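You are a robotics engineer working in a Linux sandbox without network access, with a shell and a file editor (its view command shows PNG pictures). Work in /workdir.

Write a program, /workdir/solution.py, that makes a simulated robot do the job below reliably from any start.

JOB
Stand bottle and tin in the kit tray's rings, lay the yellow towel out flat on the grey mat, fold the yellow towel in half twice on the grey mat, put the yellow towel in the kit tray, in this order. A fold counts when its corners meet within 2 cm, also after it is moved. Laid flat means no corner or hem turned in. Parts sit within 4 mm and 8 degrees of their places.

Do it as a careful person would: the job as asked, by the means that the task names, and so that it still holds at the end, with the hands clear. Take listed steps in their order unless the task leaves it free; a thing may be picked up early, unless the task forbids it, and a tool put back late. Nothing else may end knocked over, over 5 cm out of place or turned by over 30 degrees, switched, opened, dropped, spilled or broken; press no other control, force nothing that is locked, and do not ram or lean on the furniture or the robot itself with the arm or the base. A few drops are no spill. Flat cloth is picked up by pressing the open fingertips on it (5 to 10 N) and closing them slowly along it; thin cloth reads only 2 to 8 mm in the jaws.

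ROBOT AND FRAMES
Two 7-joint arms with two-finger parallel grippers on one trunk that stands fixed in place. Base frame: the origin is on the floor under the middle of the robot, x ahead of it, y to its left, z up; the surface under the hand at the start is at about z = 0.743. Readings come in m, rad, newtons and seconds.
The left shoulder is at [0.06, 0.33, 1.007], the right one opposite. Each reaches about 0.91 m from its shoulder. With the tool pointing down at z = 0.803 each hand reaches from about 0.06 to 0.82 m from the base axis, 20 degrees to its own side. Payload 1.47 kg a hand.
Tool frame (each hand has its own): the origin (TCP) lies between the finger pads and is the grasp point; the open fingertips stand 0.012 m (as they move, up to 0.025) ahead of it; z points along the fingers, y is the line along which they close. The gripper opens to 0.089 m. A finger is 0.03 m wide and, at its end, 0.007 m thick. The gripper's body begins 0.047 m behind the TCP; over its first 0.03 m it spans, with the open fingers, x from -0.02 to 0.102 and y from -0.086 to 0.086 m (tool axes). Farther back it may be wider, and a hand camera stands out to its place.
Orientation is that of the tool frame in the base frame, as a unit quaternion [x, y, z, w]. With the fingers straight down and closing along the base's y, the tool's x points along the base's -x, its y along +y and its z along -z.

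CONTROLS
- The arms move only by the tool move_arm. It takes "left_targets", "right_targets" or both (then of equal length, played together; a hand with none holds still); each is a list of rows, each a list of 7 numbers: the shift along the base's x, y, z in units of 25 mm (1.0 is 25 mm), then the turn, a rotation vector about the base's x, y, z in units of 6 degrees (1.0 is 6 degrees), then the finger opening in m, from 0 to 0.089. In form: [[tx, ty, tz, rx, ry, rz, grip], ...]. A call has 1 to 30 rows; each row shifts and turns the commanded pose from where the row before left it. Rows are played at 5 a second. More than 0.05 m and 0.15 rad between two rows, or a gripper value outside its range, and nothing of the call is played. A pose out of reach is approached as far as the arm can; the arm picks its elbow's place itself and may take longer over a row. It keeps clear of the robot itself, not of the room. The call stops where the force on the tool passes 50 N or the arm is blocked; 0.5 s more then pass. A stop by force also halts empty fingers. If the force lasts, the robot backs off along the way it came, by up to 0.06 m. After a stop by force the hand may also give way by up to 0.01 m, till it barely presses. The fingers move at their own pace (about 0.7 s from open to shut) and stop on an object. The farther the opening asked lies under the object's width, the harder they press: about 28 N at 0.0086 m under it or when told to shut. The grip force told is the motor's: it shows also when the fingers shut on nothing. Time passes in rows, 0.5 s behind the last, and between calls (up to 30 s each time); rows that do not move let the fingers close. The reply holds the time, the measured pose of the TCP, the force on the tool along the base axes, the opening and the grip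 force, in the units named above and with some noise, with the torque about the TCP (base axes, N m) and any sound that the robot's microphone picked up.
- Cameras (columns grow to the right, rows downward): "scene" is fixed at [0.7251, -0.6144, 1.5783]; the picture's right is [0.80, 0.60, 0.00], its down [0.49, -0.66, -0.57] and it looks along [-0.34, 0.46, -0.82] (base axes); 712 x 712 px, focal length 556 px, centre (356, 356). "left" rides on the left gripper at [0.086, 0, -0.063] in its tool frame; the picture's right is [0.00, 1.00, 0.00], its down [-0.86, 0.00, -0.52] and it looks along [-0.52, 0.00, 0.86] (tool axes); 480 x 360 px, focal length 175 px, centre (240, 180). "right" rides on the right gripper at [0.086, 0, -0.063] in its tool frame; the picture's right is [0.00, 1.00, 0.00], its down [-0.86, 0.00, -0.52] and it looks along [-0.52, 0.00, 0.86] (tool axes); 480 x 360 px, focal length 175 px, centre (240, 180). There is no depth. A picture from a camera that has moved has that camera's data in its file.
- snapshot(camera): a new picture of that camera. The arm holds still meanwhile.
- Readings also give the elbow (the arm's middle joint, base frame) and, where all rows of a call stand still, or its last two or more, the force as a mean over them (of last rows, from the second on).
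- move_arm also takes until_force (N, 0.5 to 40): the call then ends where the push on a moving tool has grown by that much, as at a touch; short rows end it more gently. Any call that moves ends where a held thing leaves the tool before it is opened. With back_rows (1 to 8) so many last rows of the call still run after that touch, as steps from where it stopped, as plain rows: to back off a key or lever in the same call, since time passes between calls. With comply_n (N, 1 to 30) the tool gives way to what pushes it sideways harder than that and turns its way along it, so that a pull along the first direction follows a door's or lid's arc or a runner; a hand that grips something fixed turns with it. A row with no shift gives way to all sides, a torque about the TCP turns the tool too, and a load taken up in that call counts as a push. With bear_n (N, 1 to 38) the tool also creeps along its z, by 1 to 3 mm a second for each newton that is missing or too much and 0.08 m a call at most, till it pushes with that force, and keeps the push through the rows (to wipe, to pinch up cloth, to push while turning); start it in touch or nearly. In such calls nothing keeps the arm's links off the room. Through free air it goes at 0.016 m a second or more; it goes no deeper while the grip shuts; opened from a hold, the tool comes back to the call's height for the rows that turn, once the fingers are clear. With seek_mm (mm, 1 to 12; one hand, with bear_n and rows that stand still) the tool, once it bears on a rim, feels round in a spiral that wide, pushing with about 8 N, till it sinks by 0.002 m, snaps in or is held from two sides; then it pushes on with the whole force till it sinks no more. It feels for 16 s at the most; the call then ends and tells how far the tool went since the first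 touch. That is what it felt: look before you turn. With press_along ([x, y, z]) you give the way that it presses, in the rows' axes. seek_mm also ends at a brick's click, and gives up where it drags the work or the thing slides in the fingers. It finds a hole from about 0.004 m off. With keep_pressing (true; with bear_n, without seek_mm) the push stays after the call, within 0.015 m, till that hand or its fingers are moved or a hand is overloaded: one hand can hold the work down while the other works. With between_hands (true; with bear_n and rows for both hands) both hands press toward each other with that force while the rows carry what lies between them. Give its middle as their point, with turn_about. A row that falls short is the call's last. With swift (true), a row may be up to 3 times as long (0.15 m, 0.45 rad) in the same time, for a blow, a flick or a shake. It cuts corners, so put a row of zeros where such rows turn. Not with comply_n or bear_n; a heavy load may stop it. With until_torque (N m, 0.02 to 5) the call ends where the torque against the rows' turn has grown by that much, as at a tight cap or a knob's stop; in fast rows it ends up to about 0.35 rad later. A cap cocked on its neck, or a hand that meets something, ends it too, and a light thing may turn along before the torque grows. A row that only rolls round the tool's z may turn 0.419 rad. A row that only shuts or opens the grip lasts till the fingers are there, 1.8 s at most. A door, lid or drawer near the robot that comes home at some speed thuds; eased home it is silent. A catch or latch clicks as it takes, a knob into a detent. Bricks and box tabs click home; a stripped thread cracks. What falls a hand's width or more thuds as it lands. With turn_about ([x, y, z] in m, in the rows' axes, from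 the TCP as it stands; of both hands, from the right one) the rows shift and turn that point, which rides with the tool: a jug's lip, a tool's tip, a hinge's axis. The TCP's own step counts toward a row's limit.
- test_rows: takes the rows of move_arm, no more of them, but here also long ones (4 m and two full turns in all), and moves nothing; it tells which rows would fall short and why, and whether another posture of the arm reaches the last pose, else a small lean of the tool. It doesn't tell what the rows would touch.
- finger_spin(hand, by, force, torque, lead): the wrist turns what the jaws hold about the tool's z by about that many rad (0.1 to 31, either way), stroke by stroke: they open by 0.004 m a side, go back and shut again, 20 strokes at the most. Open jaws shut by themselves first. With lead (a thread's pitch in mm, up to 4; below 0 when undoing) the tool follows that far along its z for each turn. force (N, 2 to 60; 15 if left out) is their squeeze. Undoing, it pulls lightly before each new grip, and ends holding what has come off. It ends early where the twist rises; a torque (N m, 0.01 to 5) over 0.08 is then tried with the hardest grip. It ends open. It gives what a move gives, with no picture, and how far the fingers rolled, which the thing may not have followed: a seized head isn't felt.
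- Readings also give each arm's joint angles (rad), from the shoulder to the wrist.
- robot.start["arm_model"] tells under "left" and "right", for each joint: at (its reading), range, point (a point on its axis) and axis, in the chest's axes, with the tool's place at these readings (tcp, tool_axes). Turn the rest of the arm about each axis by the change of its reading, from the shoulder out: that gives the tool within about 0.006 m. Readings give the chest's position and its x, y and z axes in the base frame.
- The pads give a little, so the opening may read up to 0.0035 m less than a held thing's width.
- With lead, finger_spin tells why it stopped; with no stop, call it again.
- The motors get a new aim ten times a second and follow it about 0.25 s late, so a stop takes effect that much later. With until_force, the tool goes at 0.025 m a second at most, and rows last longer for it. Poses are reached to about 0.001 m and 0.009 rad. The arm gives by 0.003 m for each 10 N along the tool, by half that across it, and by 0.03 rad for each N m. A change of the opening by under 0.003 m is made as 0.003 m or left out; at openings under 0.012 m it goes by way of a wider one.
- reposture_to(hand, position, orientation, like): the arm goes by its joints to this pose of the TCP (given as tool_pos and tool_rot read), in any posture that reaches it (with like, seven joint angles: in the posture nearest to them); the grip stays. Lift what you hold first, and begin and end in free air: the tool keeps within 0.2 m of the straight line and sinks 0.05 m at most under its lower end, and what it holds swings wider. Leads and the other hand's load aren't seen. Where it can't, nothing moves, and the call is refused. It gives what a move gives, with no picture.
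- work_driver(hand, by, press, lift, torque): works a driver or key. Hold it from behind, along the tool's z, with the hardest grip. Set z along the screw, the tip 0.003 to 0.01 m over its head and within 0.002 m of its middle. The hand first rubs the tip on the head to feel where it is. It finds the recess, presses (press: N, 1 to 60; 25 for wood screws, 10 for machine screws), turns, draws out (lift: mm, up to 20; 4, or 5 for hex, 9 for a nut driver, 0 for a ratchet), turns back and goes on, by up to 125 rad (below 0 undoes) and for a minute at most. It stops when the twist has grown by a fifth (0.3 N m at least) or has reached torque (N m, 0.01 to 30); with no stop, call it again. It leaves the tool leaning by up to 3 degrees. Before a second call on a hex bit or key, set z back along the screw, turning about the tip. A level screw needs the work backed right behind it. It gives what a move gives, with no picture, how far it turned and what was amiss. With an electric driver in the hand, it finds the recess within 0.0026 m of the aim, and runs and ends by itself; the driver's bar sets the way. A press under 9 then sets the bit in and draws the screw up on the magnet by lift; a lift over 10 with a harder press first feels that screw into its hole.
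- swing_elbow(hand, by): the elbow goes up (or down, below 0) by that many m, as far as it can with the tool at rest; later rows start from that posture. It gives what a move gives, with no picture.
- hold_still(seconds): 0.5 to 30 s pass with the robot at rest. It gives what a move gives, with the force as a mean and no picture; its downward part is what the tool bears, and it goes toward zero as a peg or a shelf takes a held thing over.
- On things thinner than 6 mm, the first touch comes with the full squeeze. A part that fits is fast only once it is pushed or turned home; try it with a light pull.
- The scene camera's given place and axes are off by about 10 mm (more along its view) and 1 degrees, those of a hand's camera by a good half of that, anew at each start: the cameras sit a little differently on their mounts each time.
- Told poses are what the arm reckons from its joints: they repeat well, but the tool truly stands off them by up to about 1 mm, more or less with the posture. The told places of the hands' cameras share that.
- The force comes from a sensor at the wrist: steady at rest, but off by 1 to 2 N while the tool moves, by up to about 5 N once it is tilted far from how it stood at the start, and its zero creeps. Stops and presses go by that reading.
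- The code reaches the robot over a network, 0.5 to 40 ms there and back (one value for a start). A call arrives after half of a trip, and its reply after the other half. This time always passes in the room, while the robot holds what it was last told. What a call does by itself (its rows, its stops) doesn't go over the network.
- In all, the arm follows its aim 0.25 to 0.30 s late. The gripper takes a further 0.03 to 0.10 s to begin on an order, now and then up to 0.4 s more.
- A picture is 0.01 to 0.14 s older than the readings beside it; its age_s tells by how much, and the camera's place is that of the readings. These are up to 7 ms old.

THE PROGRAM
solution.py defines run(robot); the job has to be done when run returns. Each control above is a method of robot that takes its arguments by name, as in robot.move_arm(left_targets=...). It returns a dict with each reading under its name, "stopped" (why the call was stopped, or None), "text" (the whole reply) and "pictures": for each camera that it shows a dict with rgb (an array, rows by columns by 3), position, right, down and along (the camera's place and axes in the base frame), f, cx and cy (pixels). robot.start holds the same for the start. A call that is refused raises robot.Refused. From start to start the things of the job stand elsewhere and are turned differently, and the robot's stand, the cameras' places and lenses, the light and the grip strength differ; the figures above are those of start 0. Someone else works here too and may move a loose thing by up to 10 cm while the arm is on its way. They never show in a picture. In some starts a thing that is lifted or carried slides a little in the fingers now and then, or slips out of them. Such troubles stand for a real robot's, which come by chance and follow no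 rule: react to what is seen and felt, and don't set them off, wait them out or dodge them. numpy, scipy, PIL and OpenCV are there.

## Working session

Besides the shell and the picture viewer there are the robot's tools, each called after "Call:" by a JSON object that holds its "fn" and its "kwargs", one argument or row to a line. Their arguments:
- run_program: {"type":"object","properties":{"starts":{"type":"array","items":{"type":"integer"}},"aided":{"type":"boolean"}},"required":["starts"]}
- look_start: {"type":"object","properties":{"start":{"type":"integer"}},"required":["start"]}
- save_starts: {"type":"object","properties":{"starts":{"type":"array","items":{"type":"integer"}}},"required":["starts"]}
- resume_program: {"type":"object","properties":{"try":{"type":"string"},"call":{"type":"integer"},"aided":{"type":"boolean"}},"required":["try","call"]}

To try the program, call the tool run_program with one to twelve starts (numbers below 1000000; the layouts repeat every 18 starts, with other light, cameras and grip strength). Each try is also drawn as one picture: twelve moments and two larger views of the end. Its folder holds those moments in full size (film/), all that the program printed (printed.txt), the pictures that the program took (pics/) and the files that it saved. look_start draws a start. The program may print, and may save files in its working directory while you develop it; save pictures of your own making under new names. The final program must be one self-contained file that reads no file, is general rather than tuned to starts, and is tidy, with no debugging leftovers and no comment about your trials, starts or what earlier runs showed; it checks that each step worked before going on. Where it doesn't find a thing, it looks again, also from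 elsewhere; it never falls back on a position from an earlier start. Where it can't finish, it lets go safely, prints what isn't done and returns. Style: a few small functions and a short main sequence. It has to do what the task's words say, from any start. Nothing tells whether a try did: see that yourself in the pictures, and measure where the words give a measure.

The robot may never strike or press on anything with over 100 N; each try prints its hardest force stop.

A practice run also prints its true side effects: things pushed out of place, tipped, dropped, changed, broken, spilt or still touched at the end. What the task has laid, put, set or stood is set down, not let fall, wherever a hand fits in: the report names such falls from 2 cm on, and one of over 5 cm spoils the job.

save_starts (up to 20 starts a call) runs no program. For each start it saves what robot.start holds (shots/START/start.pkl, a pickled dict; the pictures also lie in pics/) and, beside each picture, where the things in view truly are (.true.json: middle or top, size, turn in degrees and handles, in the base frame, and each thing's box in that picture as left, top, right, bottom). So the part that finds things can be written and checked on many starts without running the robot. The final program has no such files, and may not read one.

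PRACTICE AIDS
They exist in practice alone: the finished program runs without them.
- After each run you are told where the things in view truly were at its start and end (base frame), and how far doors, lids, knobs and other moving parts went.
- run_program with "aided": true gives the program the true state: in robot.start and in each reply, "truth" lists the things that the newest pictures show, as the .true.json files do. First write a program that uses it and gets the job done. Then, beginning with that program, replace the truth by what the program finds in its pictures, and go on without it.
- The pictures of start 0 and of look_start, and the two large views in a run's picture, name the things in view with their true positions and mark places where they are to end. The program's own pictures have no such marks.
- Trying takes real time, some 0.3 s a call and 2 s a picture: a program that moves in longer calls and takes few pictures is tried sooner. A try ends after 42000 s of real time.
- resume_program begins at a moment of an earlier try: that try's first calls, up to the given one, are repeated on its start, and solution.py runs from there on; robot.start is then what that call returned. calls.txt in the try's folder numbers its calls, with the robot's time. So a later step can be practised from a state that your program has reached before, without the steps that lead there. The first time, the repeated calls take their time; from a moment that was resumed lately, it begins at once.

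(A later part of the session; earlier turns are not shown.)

```bash
cd /workdir; cp sol_106.py solution.py; ls; ls src dev; diff -r src src_106; wc -l solution.py
```

```text
__pycache__
dev
pics
runs
shots
sol_073.py
sol_088.py
sol_094.py
sol_099.py
sol_100.py
sol_101.py
sol_106.py
solution.py
src
src_071
src_073
src_087
src_094
src_099
src_100
src_101
src_106
start0
dev:
base.py
both.py
cl.py
data.py
dbg.py
e1.py
e10.py
e11.py
e2.py
e3.py
e4.py
e5.py
e6.py
e7.py
e8.py
e9.py
early.py
env.py
ex.py
f2.py
falls.py
final.py
flats.py
flaws.py
groove.py
kn.py
known.py
last.py
last.sh
lg.sh
lines.pkl
lines.py
looks.py
m1.py
m2.py
m3.py
m4.py
mk.sh
mock.py
mx.sh
nip.py
obs.py
old_e_towel.py
p1.py
p2.py
p3.py
p4.py
p5.py
p6.py
p7.py
packs.py
plan.py
r1.py
r10.py
r2.py
r3.py
r4.py
r5.py
r6.py
r7.py
r8.py
r9.py
ring.py
rl.sh
rs.py
s1.py
seen.py
setup.py
sheet.py
sl.sh
sl2.sh
src_0628
t_mock.py
t_things.py
x1.py
x10.py
x11.py
x12.py
x13.py
x14.py
x15.py
x16.py
x17.py
x18.py
x19.py
x2.py
x20.py
x21.py
x22.py
x3.py
x4.py
x5.py
x6.py
x7.py
x8.py
x9.py
xa.py
y1.py
y2.py
y3.py
y4.py
y5.py
y6.py
zoom.py

src:
a_rig.py
b_see.py
c_things.py
d_outline.py
e_towel.py
diff -r src/a_rig.py src_106/a_rig.py
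19d18
< WRIST = 0.2715                      # from the fingertips to the wrist
63c62
<     x, y, z = point - rot.apply([0, 0, WRIST]) - SHOULDER[hand]
---
>     x, y, z = point - rot.apply([0, 0, 0.2715]) - SHOULDER[hand]
diff -r src/b_see.py src_106/b_see.py
218,219c218,219
< def patches(view, thing, level):
<     """The middles of the patches of a thing's colour, the largest first, if they lie at that level."""
---
> def patches(view, table, thing, level):
>     """The middles of the patches of a thing's colour on the table, the largest first, if they lie at that level."""
223c223,224
<     return [np.array(centre) for centre, size, _ in boxes if max(size) < 2.2 * thing.width]
---
>     return [np.array(centre) for centre, size, _ in boxes if max(size) < 2.2 * thing.width
>             and table.local(view.ground(view.pixels([*centre, level]), TABLE_Z))[0] > TABLE_EDGE]
227,230c228,229
<     """Where on the table a thing is, or None; exact if it stands straight under the camera."""
<     level = MAT_Z + thing.top
<     return next((xy for xy in patches(view, thing, level)
<                  if table.local(view.ground(view.pixels([*xy, level]), TABLE_Z))[0] > TABLE_EDGE), None)
---
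>     """Where a thing is, or None; exact if it stands straight under the camera."""
>     return next(iter(patches(view, table, thing, MAT_Z + thing.top)), None)
233,235c232,233
< def bottle_lying(view, place):
<     """From above, a lying bottle shows both red ends, one of which may jut over the table's edge.
<     Gives the place to hold it and the way to its cap, or None."""
---
> def bottle_lying(view, table, place):
>     """From above, a lying bottle shows both red ends. Gives the place to hold it and the way to its cap, or None."""
237c235
<     ends = [xy for xy in patches(view, BOTTLE, level) if np.linalg.norm(xy - place) < 0.12][:2]
---
>     ends = patches(view, table, BOTTLE, level)[:2]
245c243
< def tin_lying(view, place):
---
> def tin_lying(view, table, place):
265,266c263
< # step: how far it is carried in a row. The hand stops late after a slip, and at speed would topple the tall bottle.
< Thing = namedtuple("Thing", "name width hold top tone patch lying spot ring ring_radius rim step")
---
> Thing = namedtuple("Thing", "name width hold top tone patch lying spot ring ring_radius rim")
268c265
<                spot=(-0.08, -0.03), ring=(0.1455, -0.045), ring_radius=0.026, rim=0.779, step=0.01)
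---
>                spot=(-0.08, -0.03), ring=(0.1455, -0.045), ring_radius=0.026, rim=0.779)
270c267
<             spot=(0.09, 0.03), ring=(0.1455, 0.055), ring_radius=0.0325, rim=0.756, step=0.025)
---
>             spot=(0.09, 0.03), ring=(0.1455, 0.055), ring_radius=0.0325, rim=0.756)
diff -r src/c_things.py src_106/c_things.py
108c108
<                 lying = thing.lying(view, place)
---
>                 lying = thing.lying(view, table, place)
134c134
<     rig.go(hand, pose([None, None, path[0][2]]), *path, step=thing.step)
---
>     rig.go(hand, pose([None, None, path[0][2]]), *path, step=0.025)
178,179c178
<     leaning toward that top. Where the wrist would be out of reach or close to the trunk, the thing is only laid
<     where this hand can take it so."""
---
>     leaning toward that top; otherwise the thing is only laid where this hand can take it so."""
182,187c181,182
< 
<     def fits(pitch):
<         rot = turned(yaw, pitch)
<         return reaches(hand, [*place, 0.8], rot) and place[0] - rot.apply([0, 0, WRIST])[0] > 0.19
< 
<     pitch = next(filter(fits, (25, 0, -20, -40) if hand == "right" else (0, -20, 25, -40)), 25)
---
>     pitches = (25, 0, -20, -40) if hand == "right" else (0, -20, 25, -40)
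>     pitch = next((p for p in pitches if reaches(hand, [*place, 0.8], turned(yaw, p))), 25)
1234 solution.py
```

```bash
cd /workdir; cat src/a_rig.py; cat src/c_things.py
```

```text
"""Packs a polishing kit: bottle and tin go into the tray's rings, then the towel is spread,
folded twice on the mat and laid in the tray. Lengths are in m, angles in degrees."""
import re
from collections import namedtuple

import cv2
import numpy as np
from scipy import ndimage
from scipy.optimize import least_squares
from scipy.spatial import KDTree
from scipy.spatial.transform import Rotation
from scipy.stats import siegelslopes

HANDS = ("left", "right")
SIDE, OTHER = {"left": 1, "right": -1}, {"left": "right", "right": "left"}
SHOULDER = {"left": np.array([0.06, 0.33, 1.007]), "right": np.array([0.06, -0.33, 1.007])}
DOWN = Rotation.from_quat([0, 1, 0, 0])
OPEN, TIP = 0.089, 0.0245           # widest opening; fingertips ahead of the TCP when nearly shut
WRIST = 0.2715                      # from the fingertips to the wrist
UPRIGHT = 0.71                      # how far from its shoulder a hand reaches the table without leaning
TABLE_Z, MAT_Z, MAT_SIZE = 0.740, 0.743, 0.36
TABLE_EDGE = -0.195                 # the table's near edge, from the mat's middle
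TRAY_Z, WALL_Z, TRAY_SIZE = 0.744, 0.775, 0.225
CLEAR_Z = 0.790                     # a height at which things pass over the tray and its rings
PATIENCE = 2400                     # seconds after which the towel is not spread out again


class Trouble(Exception):
    """A step that could not be completed."""


# ---------------------------------------------------------------- moving

def turned(yaw, pitch=0.0, roll=0.0):
    """Tool orientation. At yaw 0 the camera is on the robot's side of the fingers;
    a pitch below 0 swings the fingertips toward the camera's side."""
    return Rotation.from_euler("ZYX", [yaw, -pitch, roll], degrees=True) * DOWN


def pose(at=None, yaw=None, pitch=None, roll=None, grip=None):
    """A waypoint [x, y, z, yaw, pitch, roll, grip]; what is left out stays as it was."""
    return np.array([*([None] * 3 if at is None else at), yaw, pitch, roll, grip], float)


def heading(angle):
    return np.array([np.cos(np.radians(angle)), np.sin(np.radians(angle))])


def bearing(vector):
    return np.degrees(np.arctan2(vector[1], vector[0]))


def unit(vector):
    return np.asarray(vector) / np.linalg.norm(vector)


def nearest_turn(angle, to, period=360):
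    return to + (angle - to + period / 2) % period - period / 2


def reaches(hand, point, rot):
    """Whether the wrist is within the arm's reach when the fingertips are at that point."""
    x, y, z = point - rot.apply([0, 0, WRIST]) - SHOULDER[hand]
    return np.hypot(np.hypot(x, y) - 0.076, z) < 0.63


class Rig:
    """The two arms and their cameras."""

    def __init__(self, robot):
        self.robot, self.now = robot, robot.start
        self.grip = {h: OPEN for h in HANDS}
        self.camera = {h: Camera(robot.start["pictures"][h], self.pos(h), self.rot(h)) for h in HANDS}

    def pos(self, hand):
        return np.array(self.now[hand + "_tool_pos"], float)

    def rot(self, hand):
        return Rotation.from_quat(self.now[hand + "_tool_rot"])

    def gap(self, hand):
        return self.now[hand + "_finger_gap"]

    def force(self, hand):
        return np.array(self.now[hand + "_wrist_force"], float)

    def state(self, hand):
        yaw, pitch, roll = (self.rot(hand) * DOWN.inv()).as_euler("ZYX", degrees=True)
        return pose(self.pos(hand), yaw, -pitch, roll, self.grip[hand])

    def rows(self, ways, step, turn):
        """Cuts each hand's waypoints into the rows of move_arm; also gives the pose after each row."""
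        last = {h: self.state(h) for h in ways}
        rows, poses = {h: [] for h in ways}, {h: [] for h in ways}
        for points in zip(*ways.values()):
            goal = {h: np.where(np.isnan(p), last[h], p) for h, p in zip(ways, points)}
            for h in ways:
                goal[h][3] = nearest_turn(goal[h][3], last[h][3])
            count = max(max(np.linalg.norm((goal[h] - last[h])[:3]) / step,
                            np.linalg.norm((goal[h] - last[h])[3:6]) / turn, 1) for h in ways)
            for h in ways:
                line = np.linspace(last[h], goal[h], int(np.ceil(count)) + 1)
                line[:, 6] = goal[h][6]
                for a, b in zip(line, line[1:]):
                    spin = (turned(*b[3:6]) * turned(*a[3:6]).inv()).as_rotvec(degrees=True)
                    rows[h].append(np.r_[(b - a)[:3] / 0.025, spin / 6, b[6]].tolist())
                    poses[h].append(b)
            last = goal
        return rows, poses

    def move(self, ways, step=0.04, turn=7.5, **options):
        """Moves the hands together through their waypoints; True if they arrive.
        Cloth that only settles in shut jaws is reported as lost, so that such a report does not end the move."""
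        rows, poses = self.rows(ways, step, turn)
        goal = {h: poses[h][-1] for h in ways}
        for _ in range(6):
            self.now = self.robot.move_arm(**{h + "_targets": rows[h][:30] for h in ways}, **options)
            note(self)
            stopped = self.now["stopped"] or ""
            row = re.search(r"row (\d+)", stopped)
            done = min(int(row[1]) if row else 30, *map(len, rows.values()))
            self.grip.update({h: poses[h][done - 1][6] for h in ways})
            if stopped and not ("left the tool" in stopped and max(goal[h][6] for h in ways) < 0.03):
                return False
            rows, poses = self.rows({h: poses[h][done:] for h in ways}, step * 1.2, turn * 1.1)
            if not any(rows.values()):
                break
        return all(np.linalg.norm(self.pos(h) - goal[h][:3]) < 0.012 for h in ways)

    def go(self, hand, *points, **options):
        return self.move({hand: points}, **options)

    def fly(self, hand, goal):
        """Goes through free air by the joints, into the plain elbow-up posture."""
        goal = np.where(np.isnan(goal), self.state(hand), goal)
        side, out = SIDE[hand], bearing(goal[:3] - SHOULDER[hand])
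        goal[3] = nearest_turn(goal[3], out + 180 * side)
        like = np.radians([-side * out, 0, 0, 120, 0, 60, side * (goal[3] - out) - 180])
        try:
            self.now = self.robot.reposture_to(hand=hand, position=goal[:3].tolist(), like=like.tolist(),
                                               orientation=turned(*goal[3:6]).as_quat().tolist())
        except self.robot.Refused as e:
            log("refused", hand, goal.round(2), e)
            pass                    # the rows below take the hand there instead
        return self.go(hand, goal)

    def fly_both(self, goals):
        """The hand that is over the middle of the table goes first, so that it is out of the other's way."""
        for hand in sorted(goals, key=lambda h: SIDE[h] * self.pos(h)[1]):
            self.fly(hand, goals[hand])

    def look(self, hand):
        return View(self.robot.snapshot(camera=hand)["pictures"][hand], self.camera[hand])

    def eye_pose(self, hand, eye, yaw, pitch):
        """The waypoint that brings the hand's camera to a place."""
        return pose(np.asarray(eye) - turned(yaw, pitch).apply(self.camera[hand].mount), yaw, pitch, 0, OPEN)

    def look_from(self, hand, eye, pitch=-12.0):
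        self.fly(hand, self.eye_pose(hand, eye, 180 * SIDE[hand], pitch))
        return self.look(hand)

    def rise(self, hand, z=0.96):
        if self.pos(hand)[2] < z - 0.01:
            self.go(hand, pose([None, None, z]))

    def park(self, hand):
        aside = [0.45, 0.5 * SIDE[hand], 1.05]
        if np.linalg.norm(self.pos(hand) - aside) > 0.01:
            self.rise(hand)
            self.fly(hand, pose(aside, 180 * SIDE[hand], 0, 0, OPEN))


# ---------------------------------------------------------------- the table

class Table:
    """Where the mat and the tray are. Places on the mat are given ahead of and left of its middle."""

    def __init__(self, mat):
        self.middle, self.turn = mat[:2], mat[2]
        self.axes = heading([self.turn, self.turn + 90])
        self.tray, self.obstacles = None, None

    def at(self, ahead, left):
        return self.middle + self.axes @ [ahead, left]

    def local(self, xy):
        return (np.asarray(xy) - self.middle) @ self.axes

    def in_tray(self, ahead, left):
        return self.tray[:2] + heading([self.tray[2], self.tray[2] + 90]) @ [ahead, left]


def survey(rig):
    """Finds the mat, and uses its edges to correct the poses of both hands' cameras."""
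    for x, y in ((0.56, 0.25), (0.48, 0.2), (0.66, 0.2)):
        views = [rig.look_from(h, [x, y * SIDE[h], 1.17], -30) for h in HANDS]
        mat = find_mat(views)
        if mat is not None:
            break
    else:
        raise Trouble("the mat was not found")
    for hand, other in (HANDS, HANDS[::-1]):
        rig.park(other)
        side = SIDE[hand]
        views.append(rig.look_from(hand, [mat[0] - 0.03, mat[1] + 0.04 * side, 1.10], -20))
        for yaw in (90, 180, 270):
            rig.go(hand, pose([mat[0], mat[1] + 0.05 * side, 0.92], yaw * side, 0))
            views.append(rig.look(hand))
    return Table(calibrate(views, mat))


def locate_tray(rig, table):
    rig.park("left")
    for ahead, left in ((-0.03, -0.3), (0.07, -0.3), (-0.07, -0.38), (0.0, -0.2)):
        table.tray = find_tray(rig.look_from("right", [*table.at(ahead, left), 1.13]))
        if table.tray is not None:
            log("tray", table.tray, tray_truth(rig))
            return
    raise Trouble("the tray was not found")


# ---------------------------------------------------------------- bottle and tin

def distance(hand, xy):
    return np.linalg.norm(np.asarray(xy) - SHOULDER[hand][:2])


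def hand_for(xy):
    return "right" if distance("right", xy) < max(0.70, distance("left", xy) - 0.05) else "left"


def outward(hand, xy):
    """The yaw at which the hand's camera points away from its shoulder."""
    return 180 * SIDE[hand] + bearing(xy - SHOULDER[hand][:2])


def grasp_for(hand, *places):
    """The yaw and pitch with which the hand reaches all these places."""
    far = max(places, key=lambda xy: distance(hand, xy))
    pitch = -np.interp(distance(hand, far), [0.68, 0.75, 0.80, 0.84, 0.87], [0, 15, 30, 45, 62])
    return (outward(hand, far), pitch) if pitch < -4 else (180 * SIDE[hand], 0)


def holding(xy, z, grasp, grip=None):
    """The waypoint at which the front of the pads is at that place and height."""
    return pose(np.array([*xy, z]) - turned(*grasp).apply([0, 0, 0.012]), *grasp, 0, grip)


def obstacles_in(view, table, thing):
    """Places taken up by the towel and by the other of the two things."""
    plan = Plan([0.6, 0.15], 0.9, 0.01)
    places = [plan.xy[has(yellowness, view.colours(plan.xy, 0.75))], [[9.0, 9.0]]]
    other = TIN if thing is BOTTLE else BOTTLE
    place = find_thing(view, table, other)
    if place is not None:
        margin = other.width / 2 + (0.06 if other is BOTTLE else 0)
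        places += [place + margin * heading(np.arange(0, 360, 20)).T, [place]]
    return np.concatenate(places)


def locate(rig, table, thing, near):
    """Looks for a thing, first where it is expected and then all over the table, and last from straight above.
    Gives the hand for it, its place, and the way to its top if it lies."""
    around = ((0.15, 0.3), (0.15, 0.1), (0.05, 0.45), (0, 0), (0.1, -0.3), (-0.05, 0.2), (-0.05, -0.4), (0.2, -0.5))
    for eye in [near] + [table.at(*place) for place in around]:
        hand = hand_for(eye)
        rig.park(OTHER[hand])
        view = rig.look_from(hand, [*eye, 1.14], -30)
        place, table.obstacles = find_thing(view, table, thing), obstacles_in(view, table, thing)
        for _ in range(4):
            if place is None:
                break
            hand = hand_for(place)
            yaw, pitch = grasp_for(hand, place)
            rig.park(OTHER[hand])
            rig.fly(hand, rig.eye_pose(hand, [*place, 1.0], yaw, min(pitch, -12)))
            view = rig.look(hand)
            last, place = place, find_thing(view, table, thing)
            if place is not None and np.linalg.norm(place - last) < 0.012:
                lying = thing.lying(view, place)
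                log("located", thing.name, hand, place, lying, true_place(rig, thing))
                return hand, *(lying or (place, None))
    raise Trouble(f"the {thing.name} was not found")


def holds(rig, hand, thing):
    return -0.0045 < rig.gap(hand) - thing.width < 0.0015 and rig.now[hand + "_finger_force"] > 8


def pick(rig, hand, thing, place, z, grasp, opening=OPEN):
    """Comes down on a thing, feeling for what may be in the way, and grips it; True if it is held."""
    rig.fly(hand, holding(place, z + 0.09, grasp, opening))
    if rig.go(hand, holding(place, z, grasp), until_force=5):
        rig.go(hand, pose(grip=thing.width + 0.008), pose(grip=thing.width - 0.013), pose())
        log("  gripped", rig.gap(hand), true_place(rig, thing))
        if holds(rig, hand, thing):
            return True
    rig.go(hand, pose(grip=OPEN), pose())
    rig.rise(hand)
    return False


def carry(rig, hand, thing, places, z, grasp):
    """Takes the held thing through these places at one height; True if it is still held."""
    path = [holding(xy, z, grasp) for xy in places]
    rig.go(hand, pose([None, None, path[0][2]]), *path, step=thing.step)
    log("  carried", holds(rig, hand, thing), true_place(rig, thing))
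    return holds(rig, hand, thing)


def lower(rig, hand, xy, z, grasp):
    """Lowers the held thing till it bears; True if it came down to that height."""
    target = holding(xy, z, grasp)
    rig.go(hand, target - [0, 0, 0.007, 0, 0, 0, 0], until_force=4, step=0.005)
    log("  lowered", rig.pos(hand) - target[:3])
    return rig.pos(hand)[2] - target[2] < 0.007


def let_go(rig, hand, thing):
    rig.go(hand, pose(grip=thing.width + 0.012), pose(), pose(rig.pos(hand) + [0, 0, 0.07]), step=0.02)
    rig.go(hand, pose([None, None, 0.96], grip=OPEN))


def detour(hand, start, goal, obstacles):
    """A place to pass on the way that keeps clear of the obstacles, and the clearance then left."""
    grid = Plan((start + goal) / 2, 0.6, 0.03).xy.reshape(-1, 2)
    vias = np.array([xy for xy in grid if distance(hand, xy) <= max(distance(hand, start), distance(hand, goal))])
    shares = np.linspace(0.1, 1, 10)[:, None]
    ways = np.concatenate([end + shares * (vias[:, None] - end) for end in (start, goal)], 1)
    room = KDTree(obstacles).query(ways)[0].min(1)
    length = np.linalg.norm(vias - start, axis=1) + np.linalg.norm(vias - goal, axis=1)
    best = np.argmin(length + 20 * np.maximum(0.06 - room, 0))
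    return vias[best], room[best]


def move_to(rig, table, hand, thing, place, spot):
    """Moves a standing thing to a spot. Where a finger finds no room beside it, the hand turns across."""
    yaw, pitch = grasp_for(hand, place, spot)
    via, room = detour(hand, place, spot, table.obstacles)
    foot = MAT_Z + 0.025 if hand == "left" and room > 0.035 else CLEAR_Z
    for grasp in ((yaw, pitch), (yaw + 90, 0))[:2 if hand == "right" and pitch == 0 else 1]:
        if pick(rig, hand, thing, place, MAT_Z + thing.hold, grasp):
            if carry(rig, hand, thing, [via, spot], foot + thing.hold, grasp):
                lower(rig, hand, spot, MAT_Z + thing.hold, grasp)
            return let_go(rig, hand, thing)


def stand_up(rig, table, hand, thing, place, top):
    """Takes a lying thing with the camera over its top and tips it upright on the mat. That needs the right hand,
    leaning toward that top. Where the wrist would be out of reach or close to the trunk, the thing is only laid
    where this hand can take it so."""
    ahead = outward(hand, place)
    yaw = ahead + np.clip(nearest_turn(bearing(top) + 180 - ahead, 0), -168, 168)

    def fits(pitch):
        rot = turned(yaw, pitch)
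        return reaches(hand, [*place, 0.8], rot) and place[0] - rot.apply([0, 0, WRIST])[0] > 0.19

    pitch = next(filter(fits, (25, 0, -20, -40) if hand == "right" else (0, -20, 25, -40)), 25)
    spot, last_yaw, tip = (TIN.spot, -100, 90) if (hand, pitch) == ("right", 25) else (thing.spot, 90, 0)
    spot = table.at(*spot)

    def tipped(xy, lowest, yaw, angle):
        return xy, lowest + heading(angle) @ [thing.width / 2, thing.hold], (yaw, pitch - angle)

    if pick(rig, hand, thing, *tipped(place, MAT_Z, yaw, 0), thing.width + 0.022):
        path = ((place, CLEAR_Z, yaw, 0), ((place + spot) / 2, CLEAR_Z, ahead, tip * 0.3),
                (spot, CLEAR_Z, last_yaw, tip * 0.6), (spot, MAT_Z + 0.02, last_yaw, tip))
        rig.go(hand, *[holding(*tipped(*point)) for point in path], step=0.025, turn=6)
        log("  tipped", tip, pitch, true_place(rig, thing))
        if holds(rig, hand, thing):
            lower(rig, hand, *tipped(spot, MAT_Z - 0.004, last_yaw, tip))
        let_go(rig, hand, thing)


def fetch(rig, table, thing, near, leeway):
    """Sees to it that a thing stands on the mat, in the right hand's reach and near its spot; gives its exact place."""
    spot = table.at(*thing.spot)
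    for _ in range(12):
        hand, place, top = locate(rig, table, thing, near)
        off = np.linalg.norm(place - spot)
        handy = distance("right", place) < 0.69 and abs(table.local(place)).max() < 0.15
        if top is not None:
            stand_up(rig, table, hand, thing, place, top)
        elif off < 0.035 or off < leeway and handy and KDTree(table.obstacles).query(place)[0] > 0.06:
            return place
        else:
            move_to(rig, table, hand, thing, place, spot)
        near = rig.pos(hand)[:2]
    raise Trouble(f"the {thing.name} could not be brought to the mat")


def in_jaws(view, thing, rig):
    """Where the held thing's colour shows between the right hand's fingers."""
    rows, columns = np.indices(view.rgb.shape[:2])
    column, row = view.pixels(rig.pos("right"))
    return has(thing.tone, view.rgb) & (abs(columns - column) < 50) & (abs(rows - row + 15) < 75)


def seat(rig, thing, ring, grasp):
    """Lowers the held thing into its ring, feeling round for the opening if it bears on the rim; True if it is in."""
    if lower(rig, "right", ring, TRAY_Z + thing.hold, grasp):
        return True
    if holds(rig, "right", thing):
        rig.go("right", pose(), pose(), bear_n=6, seek_mm=4)
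        log("  sought", true_place(rig, thing), tray_truth(rig))
    return rig.pos("right")[2] < TRAY_Z + thing.hold + 0.019


def insert(rig, table, thing, place):
    """Carries a thing from its place to its ring and lowers it in. If it slides in the fingers, or the ring is not
    there, or it does not go in, it is taken back. True if it went in."""
    grasp, high, ring = (-180, 0), CLEAR_Z + thing.hold, table.in_tray(*thing.ring)
    if not pick(rig, "right", thing, place, MAT_Z + thing.hold, grasp):
        return False
    gripped, entered = in_jaws(rig.look("right"), thing, rig), False
    outlook = ring + [0.018, 0] - turned(*grasp).apply(rig.camera["right"].mount)[:2]
    via, _ = detour("right", place, outlook, table.obstacles)
    if carry(rig, "right", thing, [via, outlook], high, grasp):
        view = rig.look("right")
        ring, now = find_ring(view, thing, ring), in_jaws(view, thing, rig)
        slid = sum(np.sum(a & ~ndimage.binary_dilation(b, iterations=2)) for a, b in ((gripped, now), (now, gripped)))
        log("  slid", slid, gripped.sum())
        if ring is not None and slid < 40 + 0.06 * gripped.sum() and carry(rig, "right", thing, [ring], high, grasp):
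            entered = seat(rig, thing, ring, grasp)
    if not entered and holds(rig, "right", thing) and carry(rig, "right", thing, [via, place], high, grasp):
        lower(rig, "right", place, MAT_Z + thing.hold, grasp)
    let_go(rig, "right", thing)
    return entered


def stand_in_ring(rig, table, thing, near):
    for _ in range(12):
        locate_tray(rig, table)
        entered = insert(rig, table, thing, fetch(rig, table, thing, near, MAT_SIZE))
        near = rig.pos("right")[:2]
        if entered:
            _, place, top = locate(rig, table, thing, near)
            locate_tray(rig, table)
            if top is None and np.linalg.norm(place - table.in_tray(*thing.ring)) < 0.01:
                return
    raise Trouble(f"the {thing.name} is not in its ring")


def stand_in_rings(rig, table):
    """The tall bottle is moved out of the way first and put in last, so that it is never in the hand's way."""
    stock = np.array([0.68, 0.22])
    waiting = fetch(rig, table, BOTTLE, stock, 0)
    stand_in_ring(rig, table, TIN, stock)
    stand_in_ring(rig, table, BOTTLE, waiting)
```

```bash
cd /workdir; cat src/b_see.py; cat dev/final.py; cat dev/mk.sh; cat dev/p7.py; cat /tmp/t2.py
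```

```text
# ---------------------------------------------------------------- seeing

class Camera:
    """A hand's camera: its place on the tool, the error of its told pose, and what the open fingers hide."""

    def __init__(self, picture, tcp, rot):
        self.mount = rot.inv().apply(picture["position"] - tcp)
        self.error, self.tint = np.zeros(6), np.ones(3, np.float32)
        self.clear = np.ones(np.shape(picture["rgb"])[:2], np.uint8)
        self.view = View(picture, self)
        self.finger_ends = tcp + rot.apply([[0.0125, y, 0.012] for y in (-0.0504, 0.0504)])
        finger = np.array([[x, y, z] for x in (-0.02, 0.02) for y, z in
                           ((0.036, 0.02), (0.060, 0.02), (0.072, -0.03), (0.03, -0.06), (0.09, -0.06))])
        body = np.array([[x, y, z] for x in (-0.02, 0.036) for y in (-0.09, 0.09) for z in (-0.047, -0.08)])
        for part in (finger, finger * [1, -1, 1], body):
            pixels = self.view.pixels(tcp + rot.apply(part)).clip(-5000, 5000)
            cv2.fillConvexPoly(self.clear, cv2.convexHull(pixels.astype(np.int32)), 0)


class View:
    """One picture. The told camera pose is corrected by a shift and a turn in the camera's axes."""

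    def __init__(self, picture, camera):
        self.picture, self.camera = picture, camera
        self.told = np.array([picture[k] for k in ("right", "down", "along")], float).T
        self.f, self.centre = picture["f"], np.array([picture["cx"], picture["cy"]]) - 0.5

    @property
    def rgb(self):
        return np.asarray(self.picture["rgb"], np.float32) / self.camera.tint

    @property
    def eye(self):
        return self.picture["position"] + self.told @ self.camera.error[:3]

    @property
    def axes(self):
        return self.told @ Rotation.from_rotvec(self.camera.error[3:]).as_matrix()

    def pixels(self, points):
        local = (np.asarray(points) - self.eye) @ self.axes
        return local[..., :2] / np.maximum(local[..., 2:], 1e-6) * self.f + self.centre

    def rays(self, pixels):
        flat = (np.asarray(pixels, float) - self.centre) / self.f
        return np.concatenate([flat, np.ones_like(flat[..., :1])], -1) @ self.axes.T

    def ground(self, pixels, z):
        """Where the rays of these pixels meet the level z."""
        rays = self.rays(pixels)
        return (self.eye + rays * (z - self.eye[2]) / rays[..., 2:])[..., :2]

    def colours(self, xy, z):
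        """The colours seen at a 2-d array of places on the level z; NaN where they are out of sight."""
        pixels = self.pixels(at_height(xy, z)).clip(-9, 9999).astype(np.float32)
        image = np.where(self.camera.clear[..., None] > 0, self.rgb, np.float32("nan"))
        return cv2.remap(image, pixels, None, cv2.INTER_LINEAR, borderValue=(np.nan,) * 3)


class Plan:
    """A square grid on the table, in which pictures are redrawn as seen from straight above."""

    def __init__(self, centre, size, cell):
        self.xy = np.asarray(centre) - size / 2 + np.moveaxis(np.indices((int(size / cell),) * 2), 0, -1) * cell

    def parts(self, mask):
        """The places of each connected part of a mask, the largest first."""
        labels, count = ndimage.label(mask)
        order = np.argsort(-np.bincount(labels.ravel(), minlength=count + 1)[1:])
        return [self.xy[labels == 1 + i] for i in order[:8]]


def at_height(xy, z):
    xy = np.asarray(xy, float)
    return np.concatenate([xy, np.zeros_like(xy[..., :1]) + z], -1)


def across(vector):
    return np.stack([-vector[..., 1], vector[..., 0]], -1)


def table_colour(colours):
    """The colour of the table, which is the brightest large grey surface."""
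    seen = colours[np.isfinite(colours[..., 0])]
    grey = seen[seen.min(1) > 0.65 * seen.max(1)]
    level = grey.sum(1)
    low, high = np.percentile(level, [80, 95])
    return grey[(level >= low) & (level <= high)].mean(0)


def darkness(colours):
    return -colours.mean(-1)


def redness(colours):
    r, g, b = np.moveaxis(colours, -1, 0)
    return r - g - 2 * np.maximum(g - b, 0)


def blueness(colours):
    return 1.6 * (colours[..., 2] - colours[..., 1])


def yellowness(colours):
    return colours[..., :2].min(-1) - colours[..., 2]


def has(tone, colours):
    return tone(colours) > 0.11 * (colours.sum(-1) + 60)


def edges(view, places, outward, z, reach, tone):
    """How far outside each place on an outline the tone falls off; NaN where there is no clear edge."""
    offsets = np.linspace(-1, 1, 41) * (reach + 0.003)
    colours = view.colours(places[:, None] + offsets[:, None] * outward[:, None], z)
    fall = -np.gradient(ndimage.gaussian_filter1d(tone(colours), 1.0, axis=1), axis=1)
    fall = np.nan_to_num(fall * np.isfinite(fall).all(1, keepdims=True))
    peak = fall.max(1)
    weight = np.maximum(fall - 0.5 * peak[:, None], 0) * (abs(offsets - offsets[fall.argmax(1), None]) < 0.006)
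    clear = peak > 0.4 * np.percentile(peak, 90)
    if tone is not yellowness:
        clear &= ~has(yellowness, colours).any(1)
    return np.where(clear, weight @ offsets / (weight.sum(1) + 1e-9), np.nan)


def find_mat(views):
    """The mat's rough middle and turn, as [x, y, angle]; takes the cameras' colour cast from the table."""
    plan = Plan([0.55, 0.0], 1.2, 0.004)
    mask = np.zeros(plan.xy.shape[:2], bool)
    for view in views:
        colours = view.colours(plan.xy, MAT_Z)
        table = table_colour(colours)
        view.camera.tint *= table / table.mean()
        r, g, b = np.moveaxis(colours / table, -1, 0)
        mask |= ndimage.binary_opening((g > 0.25) & (g < 0.7) & (b > 1.15 * r) & (b < 1.7 * r), iterations=3)
    for part in plan.parts(mask):
        centre, size, angle = cv2.minAreaRect(part.astype(np.float32))
        if np.abs(np.array(size) - MAT_SIZE).max() < 0.05:
            return np.array([*centre, nearest_turn(angle, 0, 90)])
    return None


def find_finger_ends(camera, views):
    """The pixels at the ends of the two open fingers, which are dark in all of the camera's pictures."""
    light, ends = np.max([view.rgb.mean(-1) for view in views if view.camera is camera], 0), []
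    for left, top in camera.view.pixels(camera.finger_ends).astype(int) - 40:
        window = light[top:top + 90, left:left + 80]
        dark = window < (np.percentile(window[-10:], 10) + np.median(window[:10])) / 2
        parts = ndimage.label(ndimage.binary_opening(dark))[0]
        rows, columns = np.nonzero(parts == np.bincount(parts[-1], minlength=2)[1:].argmax() + 1)
        ends.append([left + columns[rows < rows[3] + 5].mean(), top + rows[3] - 0.5])
    return np.array(ends)


def calibrate(views, mat):
    """Fits the mat's place and the cameras' errors to the mat's edges and the fingers' ends; gives the mat's place."""
    cameras = list(dict.fromkeys(view.camera for view in views))
    ends = [find_finger_ends(camera, views) for camera in cameras]
    likely = np.tile([0.006] * 3 + [0.01] * 3, len(cameras))

    def misfit(guess, seen):
        for camera, error in zip(cameras, guess[3:].reshape(-1, 6)):
            camera.error = error
        gaps = [(view.ground(pixels, MAT_Z) - guess[:2]) @ heading(guess[2] + side) - MAT_SIZE / 2
                for view, side, pixels in seen]
        misses = [camera.view.pixels(camera.finger_ends) - pixels for camera, pixels in zip(cameras, ends)]
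        return np.concatenate([*gaps, 0.0003 * np.repeat(misses, 60), 0.0005 * guess[3:] / likely]) * 1000

    guess = np.concatenate([mat, *[camera.error for camera in cameras]])
    for reach in (0.025, 0.010, 0.004):
        seen = []
        for side in (0, 90, 180, 270):
            out = heading(guess[2] + side)
            places = guess[:2] + MAT_SIZE * (out / 2 + np.linspace(-0.45, 0.45, 25)[:, None] * across(out))
            for view in views:
                if (view.eye[:2] - guess[:2]) @ out < MAT_SIZE / 2:
                    found = places + edges(view, places, out[None], MAT_Z, reach, darkness)[:, None] * out
                    seen.append((view, side, view.pixels(at_height(found[np.isfinite(found[:, 0])], MAT_Z))))
        guess = least_squares(misfit, guess, args=(seen,), loss="cauchy", f_scale=reach * 150,
                              x_scale=np.r_[0.01, 0.01, 1, likely]).x
    if np.median(np.abs(misfit(guess, seen))) > 1.0:
        raise Trouble("the mat's edges do not agree between the pictures")
    return guess[:3]


def find_tray(view):
    """The tray's middle and turn, as [x, y, angle]; or None."""
    plan = Plan(view.eye[:2], 0.7, 0.002)
    colours = view.colours(plan.xy, WALL_Z)
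    shade = colours / table_colour(colours)
    dark = (shade.mean(-1) < 0.5) & (shade[..., 2] - shade[..., 0] < 0.07)
    dark = ndimage.binary_fill_holes(ndimage.binary_opening(dark, iterations=2))
    for body in plan.parts(cv2.morphologyEx(np.uint8(dark), cv2.MORPH_OPEN, np.ones((45, 45)))):
        centre, size, angle = cv2.minAreaRect(body.astype(np.float32))
        if np.abs(np.array(size) - TRAY_SIZE).max() < 0.02:
            return np.array([*centre, nearest_turn(angle, 0, 90)])
    return None


def find_ring(view, thing, place):
    """Fits a thing's ring to the dark edges near a place. Gives its middle, or None."""
    spokes = heading(np.arange(0, 360, 6)).T
    shape = np.concatenate([at_height(thing.ring_radius * spokes, z) for z in (TABLE_Z, thing.rim)])
    level = shape[:, 2].mean()
    for reach in (0.012, 0.005, 0.002):
        cast = view.ground(view.pixels(shape + [*place, 0]), level)
        offsets = edges(view, cast[np.argmax(spokes @ cast.T, 1)], spokes, level, reach, darkness) * 1000
        found = np.isfinite(offsets)
        if found.sum() < 20:
            return None
        fit = least_squares(lambda shift: spokes[found] @ shift - offsets[found], np.zeros(2),
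                            loss="cauchy", f_scale=reach * 200)
        place = place + fit.x / 1000
    log("ring", place, np.mean(np.abs(fit.fun) < 1.0) * found.mean())
    return place if np.sum(np.abs(fit.fun) < 1.0) > 0.3 * len(spokes) else None


def patches(view, thing, level):
    """The middles of the patches of a thing's colour, the largest first, if they lie at that level."""
    plan = Plan(view.eye[:2], 0.8, 0.001)
    mask = ndimage.binary_closing(has(thing.tone, view.colours(plan.xy, level)), iterations=2)
    boxes = [cv2.minAreaRect(np.float32(part)) for part in plan.parts(mask) if len(part) > thing.patch]
    return [np.array(centre) for centre, size, _ in boxes if max(size) < 2.2 * thing.width]


def find_thing(view, table, thing):
    """Where on the table a thing is, or None; exact if it stands straight under the camera."""
    level = MAT_Z + thing.top
    return next((xy for xy in patches(view, thing, level)
                 if table.local(view.ground(view.pixels([*xy, level]), TABLE_Z))[0] > TABLE_EDGE), None)


def bottle_lying(view, place):
    """From above, a lying bottle shows both red ends, one of which may jut over the table's edge.
    Gives the place to hold it and the way to its cap, or None."""
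    level = MAT_Z + BOTTLE.width * 0.6
    ends = [xy for xy in patches(view, BOTTLE, level) if np.linalg.norm(xy - place) < 0.12][:2]
    if len(ends) < 2 or not 0.05 < np.linalg.norm(ends[0] - ends[1]) < 0.11:
        return None
    label = blueness(view.colours(np.linspace(*ends, 20)[None], level + 0.015))[0]
    foot, shoulder = ends if np.nanmean(label[10:]) > np.nanmean(label[:10]) else ends[::-1]
    return shoulder - 0.018 * unit(shoulder - foot), unit(shoulder - foot)


def tin_lying(view, place):
    """From above, a lying tin is oblong, with a seam near its lid and letters near its foot. Gives the place to hold
    it and the way to its lid, or None. A round one without letters is upside down; any way turns it onto its side."""
    plan = Plan(place, 0.09, 0.001)
    blue = has(blueness, view.colours(plan.xy, MAT_Z + TIN.top))
    body = ndimage.binary_fill_holes(blue)
    _, size, angle = cv2.minAreaRect(np.float32(plan.xy[ndimage.binary_opening(body, iterations=3)]))
    if min(size) > 0.0495:
        return None if np.sum(body & ~blue) > 90 else (place, heading(-90))
    way = heading(angle + 90 * (size[1] < size[0]))
    side = view.colours(place + Plan([0, 0], 0.0371, 0.001).xy @ [way, across(way)], MAT_Z + 0.052)
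    shade, letters = np.median(side.sum(-1), 1), np.sum(~has(blueness, side), 1)
    seam = ndimage.grey_closing(shade, 7) - shade
    log("  seam", seam[6:12].max(), seam[26:32].max(), letters[6:19].sum(), letters[19:32].sum())
    lid = way if seam[26:32].max() + letters[6:19].sum() > seam[6:12].max() + letters[19:32].sum() else -way
    return place + 0.008 * lid, lid


# hold, top (its widest rim as seen from above): heights over its foot. patch: the least area of its colour, in mm2.
# spot: where it waits on the mat. ring: its ring's place from the tray's middle. rim: the height of that ring's top.
# step: how far it is carried in a row. The hand stops late after a slip, and at speed would topple the tall bottle.
Thing = namedtuple("Thing", "name width hold top tone patch lying spot ring ring_radius rim step")
BOTTLE = Thing("bottle", width=0.044, hold=0.074, top=0.092, tone=redness, patch=150, lying=bottle_lying,
               spot=(-0.08, -0.03), ring=(0.1455, -0.045), ring_radius=0.026, rim=0.779, step=0.01)
TIN = Thing("tin", width=0.055, hold=0.030, top=0.039, tone=blueness, patch=900, lying=tin_lying,
            spot=(0.09, 0.03), ring=(0.1455, 0.055), ring_radius=0.0325, rim=0.756, step=0.025)
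"""builds the final solution.py: src without the debug lines"""
import glob,re,sys
out=[]
for f in sorted(glob.glob('/workdir/src/[a-y]_*.py')):
    text=open(f).read().rstrip('\n')+'\n\n\n'
    out+=[l for l in text.split('\n')[:-1] if not (re.match(r'\s*(log|mark|note)\(',l) or l.endswith('#D'))]
s='\n'.join(out).rstrip('\n').replace('Refused as e:','Refused:')+'\n'
open(sys.argv[1] if len(sys.argv)>1 else '/workdir/solution.py','w').write(s)
print([w for w in ('OPT','log(','mark(','truth','true_place') if w in s], len(s.split('\n')))
#!/bin/bash
# mk.sh pN: dev build with the options of dev/pN.py
cd /workdir; (cat src/[a-y]_*.py dev/dbg.py; python3 dev/plan.py $1) > solution.py; python3 -m py_compile solution.py; date
BASE=dict(limit=420, things_only=1)
BY_START={i: dict(lay2=c) for i, c in enumerate([((-.047,-.30),-90), ((-.02,-.39),-90), ((.03,-.32),-70), ((-.06,-.20),-90), ((-.15,-.03),-180), ((-.13,.05),-90),
   ((-.03,-.30),-180), ((-.02,-.33),-270), ((-.12,-.31),-90), ((0,-.23),-135), ((-.10,.13),-135), ((.03,-.36),-40)])}
import sys,os; sys.path.insert(0,'/workdir/dev'); os.chdir('/tmp')
from mock import *
exec(open('/workdir/solution.py').read())
mat=(.495,.055)
m=Mock(9,mat); rig=Rig(m); T=Table(np.array([*mat,0.])); T.tray=np.array([mat[0]-.047,mat[1]-.318,0]); T.obstacles=np.array([[9.,9]])
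m.poly=(np.array([0,0]),np.array([.149,.149])); print(spread(rig,T,T.middle,0).sides)
calls=[]
for n in 'draw_along brush_corner pull_out shake_out'.split():
    def w(f,n):
        def g(*a):
            calls.append(n); r=f(*a)
            if len(calls)>5: m.poly=(np.array([0,0]),np.array([.149,.149]))
            return r
        return g
    globals()[n]=w(globals()[n],n)
for poly in ((np.array([0.007,0]),np.array([.142,.149])),(np.array([0.05,0]),np.array([.149,.149]))):
    m.poly=poly; calls.clear(); spread(rig,T,T.middle,1); print(calls)
rig.go('left',pose([.5,.2,1.0],grip=0)); rig.go('right',pose([.5,-.2,1.0],grip=0)); withdraw(rig,*HANDS); print(rig.pos('left'))
```

```bash
cd /workdir; cat dev/falls.py; cat dev/dbg.py; cat dev/plan.py; ls runs | sed 's/_start.*//' | sort -u | tail -15 | tr '\n' ' '; tail -40 src/e_towel.py
```

```text
"""falls.py glob: the close looks at a lying bottle or tin"""
exec(open('/workdir/dev/setup.py').read())
from multiprocessing import Pool
def one(d):
    try: V,T=setup(d)
    except Exception as e: return []
    out=[]; last=None
    for v in V[12:]:
        if abs(v.eye[2]-1.0)<0.012:
            for th in (BOTTLE,TIN):
                p=find_thing(v,T,th)
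                if p is not None and np.linalg.norm(p-v.eye[:2])<0.015:
                    try: l=th.lying(v,p)
                    except Exception: l=None
                    if l: out.append((d[14:],os.path.basename(v.picture['file'])[:5],th.name,T.local(l[0]).round(3).tolist(),int(bearing(l[1])),v.picture['file']))
    return out
ds=sorted(d for g in sys.argv[1:] for d in glob.glob(f'/workdir/runs/{g}_start*'))
with Pool(6) as P: R=sum(P.map(one,ds),[])
print(len(ds),'runs')
for r in R: print(*r[:5])
pickle.dump(R,open('/tmp/falls.pkl','wb'))


LOG = open("log.txt", "w")


def fmt(a):
    if isinstance(a, str): return a
    if isinstance(a, (list, tuple)): return "[" + " ".join(fmt(x) for x in a) + "]"
    if isinstance(a, np.ndarray): return fmt(a.tolist())
    if isinstance(a, (float, np.floating)): return f"{a:.4f}".rstrip("0").replace("0.", ".") if abs(a) < 1 else f"{a:.3f}".rstrip("0") if abs(a) < 2 else f"{a:.1f}"
    return str(a)


def log(*a):
    print(*[fmt(x) for x in a], file=LOG, flush=True)


def note(rig):
    s = rig.now
    if s["time_s"] > OPT.get("limit", 1000) and not OPT.get("over"):
        OPT["over"] = 1; raise Trouble("the watchdog ended it")
    if s["time_s"] > OPT.get("limit", 1000) + 40: raise RuntimeError("watchdog")
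    for l in s["text"].split("\n"):
        if "out of reach" in l: log("   !!", s["time_s"], l[:10], l[l.find(": row"):][:130])
    if s["stopped"] and "as much as was asked" not in s["stopped"]: log("   !! stop", s["time_s"], s["stopped"][:150])
    if s["stopped"] and "passed its limit" in s["stopped"]:
        import traceback
        log("   !! FORCE in", [f.name + ":" + str(f.lineno) for f in traceback.extract_stack()[-7:-1]]); log("   !! TEXT", s["text"].replace("\n", " ; "))
        rig.robot.snapshot(camera="scene")


def truth(rig, name):
    if "truth" not in rig.robot.start: return None
    for cam in ("scene", "right", "left"):
        for t in rig.robot.snapshot(camera=cam).get("truth", []):
            if name in t["name"]: return t


def true_place(rig, thing):
    ts = [t for t in rig.now.get("truth", []) if thing.name in t["name"]]
    t = truth(rig, thing.name)
    return t and ["true", t["centre"][:2], t["foot_top_z"][0], t["tilt"]]


def show(rig, tag="", hands=HANDS):
    s = rig.now
    log(tag, "t", s["time_s"], *[f"| {h[0]} {fmt(s[h+'_tool_pos'])} F{fmt(s[h+'_wrist_force'])} gap {s[h+'_finger_gap']} {s[h+'_finger_force']}" for h in hands])


def mark(rig, tag):
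    t = truth(rig, "yellow towel")
    if not t: return log("@", tag, rig.now["time_s"])
    c = np.array(t["own_corners"])
    pairs = " ".join(f"{i}{j}:{int(1000 * np.linalg.norm(c[i] - c[j]))}" for i in range(4) for j in range(i) if np.linalg.norm(c[i] - c[j]) < 0.1)
    log("@", tag, rig.now["time_s"], c, t["lies_open"], t["top_z"], pairs)


def pick_options(robot, **choices):
    rng = np.random.default_rng(int(abs(robot.start["left_tool_pos"][0] * 1e4 + robot.start["right_tool_pos"][1] * 1e7)) + SALT)
    for k, v in choices.items():
        o = v[rng.integers(len(v))]
        OPT.update(o if isinstance(o, dict) else {k: o})
    log("OPT", OPT)


OPT = {}
SALT = 0


def tray_truth(rig):
    t = truth(rig, "kit tray")
    return t and [t.get("top", t.get("centre")), t.get("yaw")]


def assign(robot, plan):
    """options by start, from a list of (left_tool_pos of the start, options)"""
    OPT.update(next((p[1] for p in plan if np.abs(np.array(p[0]) - [*robot.start["left_tool_pos"], *robot.start["right_tool_pos"]]).max() < 0.0006), BASE))
    log("OPT", OPT)


def dev_start(robot):
    if "BY_POSE" in globals() and BY_POSE: assign(robot, BY_POSE)
    else: OPT.update(BASE)
    if OPT.get("things_only"): globals()["pack_towel"] = lambda rig, table: None


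def dev_prepare(rig, table):
    """practice only: lays a thing on its side"""
    log("mat", table.middle, table.turn, tray_truth(rig))
    if OPT.get("lay"):
        name, spot, yaw, hand = OPT["lay"]
        thing = BOTTLE if name == "bottle" else TIN
        place = fetch(rig, table, BOTTLE, np.array([0.68, 0.22]), 0)
        if thing is TIN: place = fetch(rig, table, TIN, np.array([0.68, 0.22]), 0)
        rig.park(OTHER[hand])
        a = outward(hand, place)
        p0 = 10 if thing is TIN else 0
        if pick(rig, hand, thing, place, MAT_Z + thing.hold, (a if thing is BOTTLE else -100, p0)):
            g = (yaw, -55)
            rig.go(hand, holding(place, 0.85, (rig.state(hand)[3], 0)), holding(table.at(*spot), 0.85, (yaw, 0)), holding(table.at(*spot), 0.84, g))
            lower(rig, hand, table.at(*spot), MAT_Z + 0.02, g)
            rig.go(hand, pose(grip=OPEN), pose(), pose(), pose()); rig.rise(hand)
            log("LAID", true_place(rig, thing))
        if thing is TIN:
            stand_in_ring(rig, table, TIN, table.at(*spot)); globals()["stand_in_rings"] = lambda r, t: stand_in_ring(r, t, BOTTLE, t.at(*BOTTLE.spot))


_prepare = dev_prepare


def dev_prepare(rig, table):
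    _prepare(rig, table)
    if OPT.get("lay2"):
        spot, yaw = OPT["lay2"]
        stock = np.array([0.68, 0.22])
        waiting = fetch(rig, table, BOTTLE, stock, 0)
        stand_in_ring(rig, table, TIN, stock)
        place = fetch(rig, table, BOTTLE, waiting, 0)
        for _ in range(3):
            if pick(rig, "right", BOTTLE, place, MAT_Z + BOTTLE.hold, (-180, 0)):
                g = (yaw, -50)
                rig.go("right", holding(place, 0.865, (-180, 0)), holding(table.at(*spot), 0.865, (yaw, 0)), holding(table.at(*spot), 0.85, g))
                if holds(rig, "right", BOTTLE): lower(rig, "right", table.at(*spot), MAT_Z + 0.02, g)
                rig.go("right", pose(grip=OPEN), pose(), pose(), pose()); rig.rise("right")
                log("LAID", rig.now["time_s"], true_place(rig, BOTTLE))
                break
        globals()["stand_in_rings"] = lambda r, t: stand_in_ring(r, t, BOTTLE, t.at(*spot))
import sys,pickle
exec(open(f'/workdir/dev/{sys.argv[1]}.py').read())
out=[]
for i,o in BY_START.items():
    s=pickle.load(open(f'/workdir/shots/{i}/start.pkl','rb')); out.append(([*s['left_tool_pos'],*s['right_tool_pos']],{**BASE,**o}))
print("BASE =",BASE); print("BY_POSE =",out)
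092 093 094 095 096 097 098 099 100 101 102 103 105 106 107 def pack_towel(rig, table):
    """Spreads, folds and packs the towel; after a step that went wrong, it is spread out again."""
    near, crumpled = table.at(-0.05, 0.3), 0
    while True:
        sheet = spread(rig, table, near, crumpled)
        for step, halves in ((fold_across, (2, 1)), (fold_along, (2, 2)), (drag_to_tray, (2, 2))):
            log("=====", step.__name__)
            held = step(rig, table, sheet)
            near = table.tray[:2] if step is drag_to_tray else table.at(-0.04, -0.01)
            view, line = see_towel(rig, table, near, MAT_Z + 0.004, 0.3)
            sheet = Sheet(line)
            mark(rig, "RESULT")
            log("neat?", sheet.sides, sheet.flaw, held)
            if OPT.get("fail") == step.__name__: held = not OPT.pop("fail")  #D
            if not (held and is_neat(sheet, halves)):
                break
        else:
            if np.abs(sheet.corners - table.tray[:2]).max() < TRAY_SIZE / 2 and not is_wrinkled(view, sheet):
                return
        near, crumpled = sheet.middle, 1


def run(robot):
    rig = Rig(robot)
    dev_start(robot)  #D
    steps = {"bottle and tin are not both in their rings": stand_in_rings,
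             "the towel is not spread, folded and packed": pack_towel}
    try:
        table = survey(rig)
        dev_prepare(rig, table)  #D
        for undone, step in list(steps.items()):
            step(rig, table)
            del steps[undone]
    except (Trouble, robot.Refused) as trouble:
        log("TROUBLE", trouble)
        print(f"Stopped, as {trouble}:", "; ".join(steps))
        set_down(rig)
        rig.move({h: [pose(grip=OPEN), pose()] for h in HANDS})
    for hand in HANDS:
        rig.park(hand)
```

```bash
cd /workdir; cat runs/107_start1/printed.txt | cut -c1-220 | head -70
```

```text
Stopped, as the watchdog ended it: bottle and tin are not both in their rings; the towel is not spread, folded and packed
```

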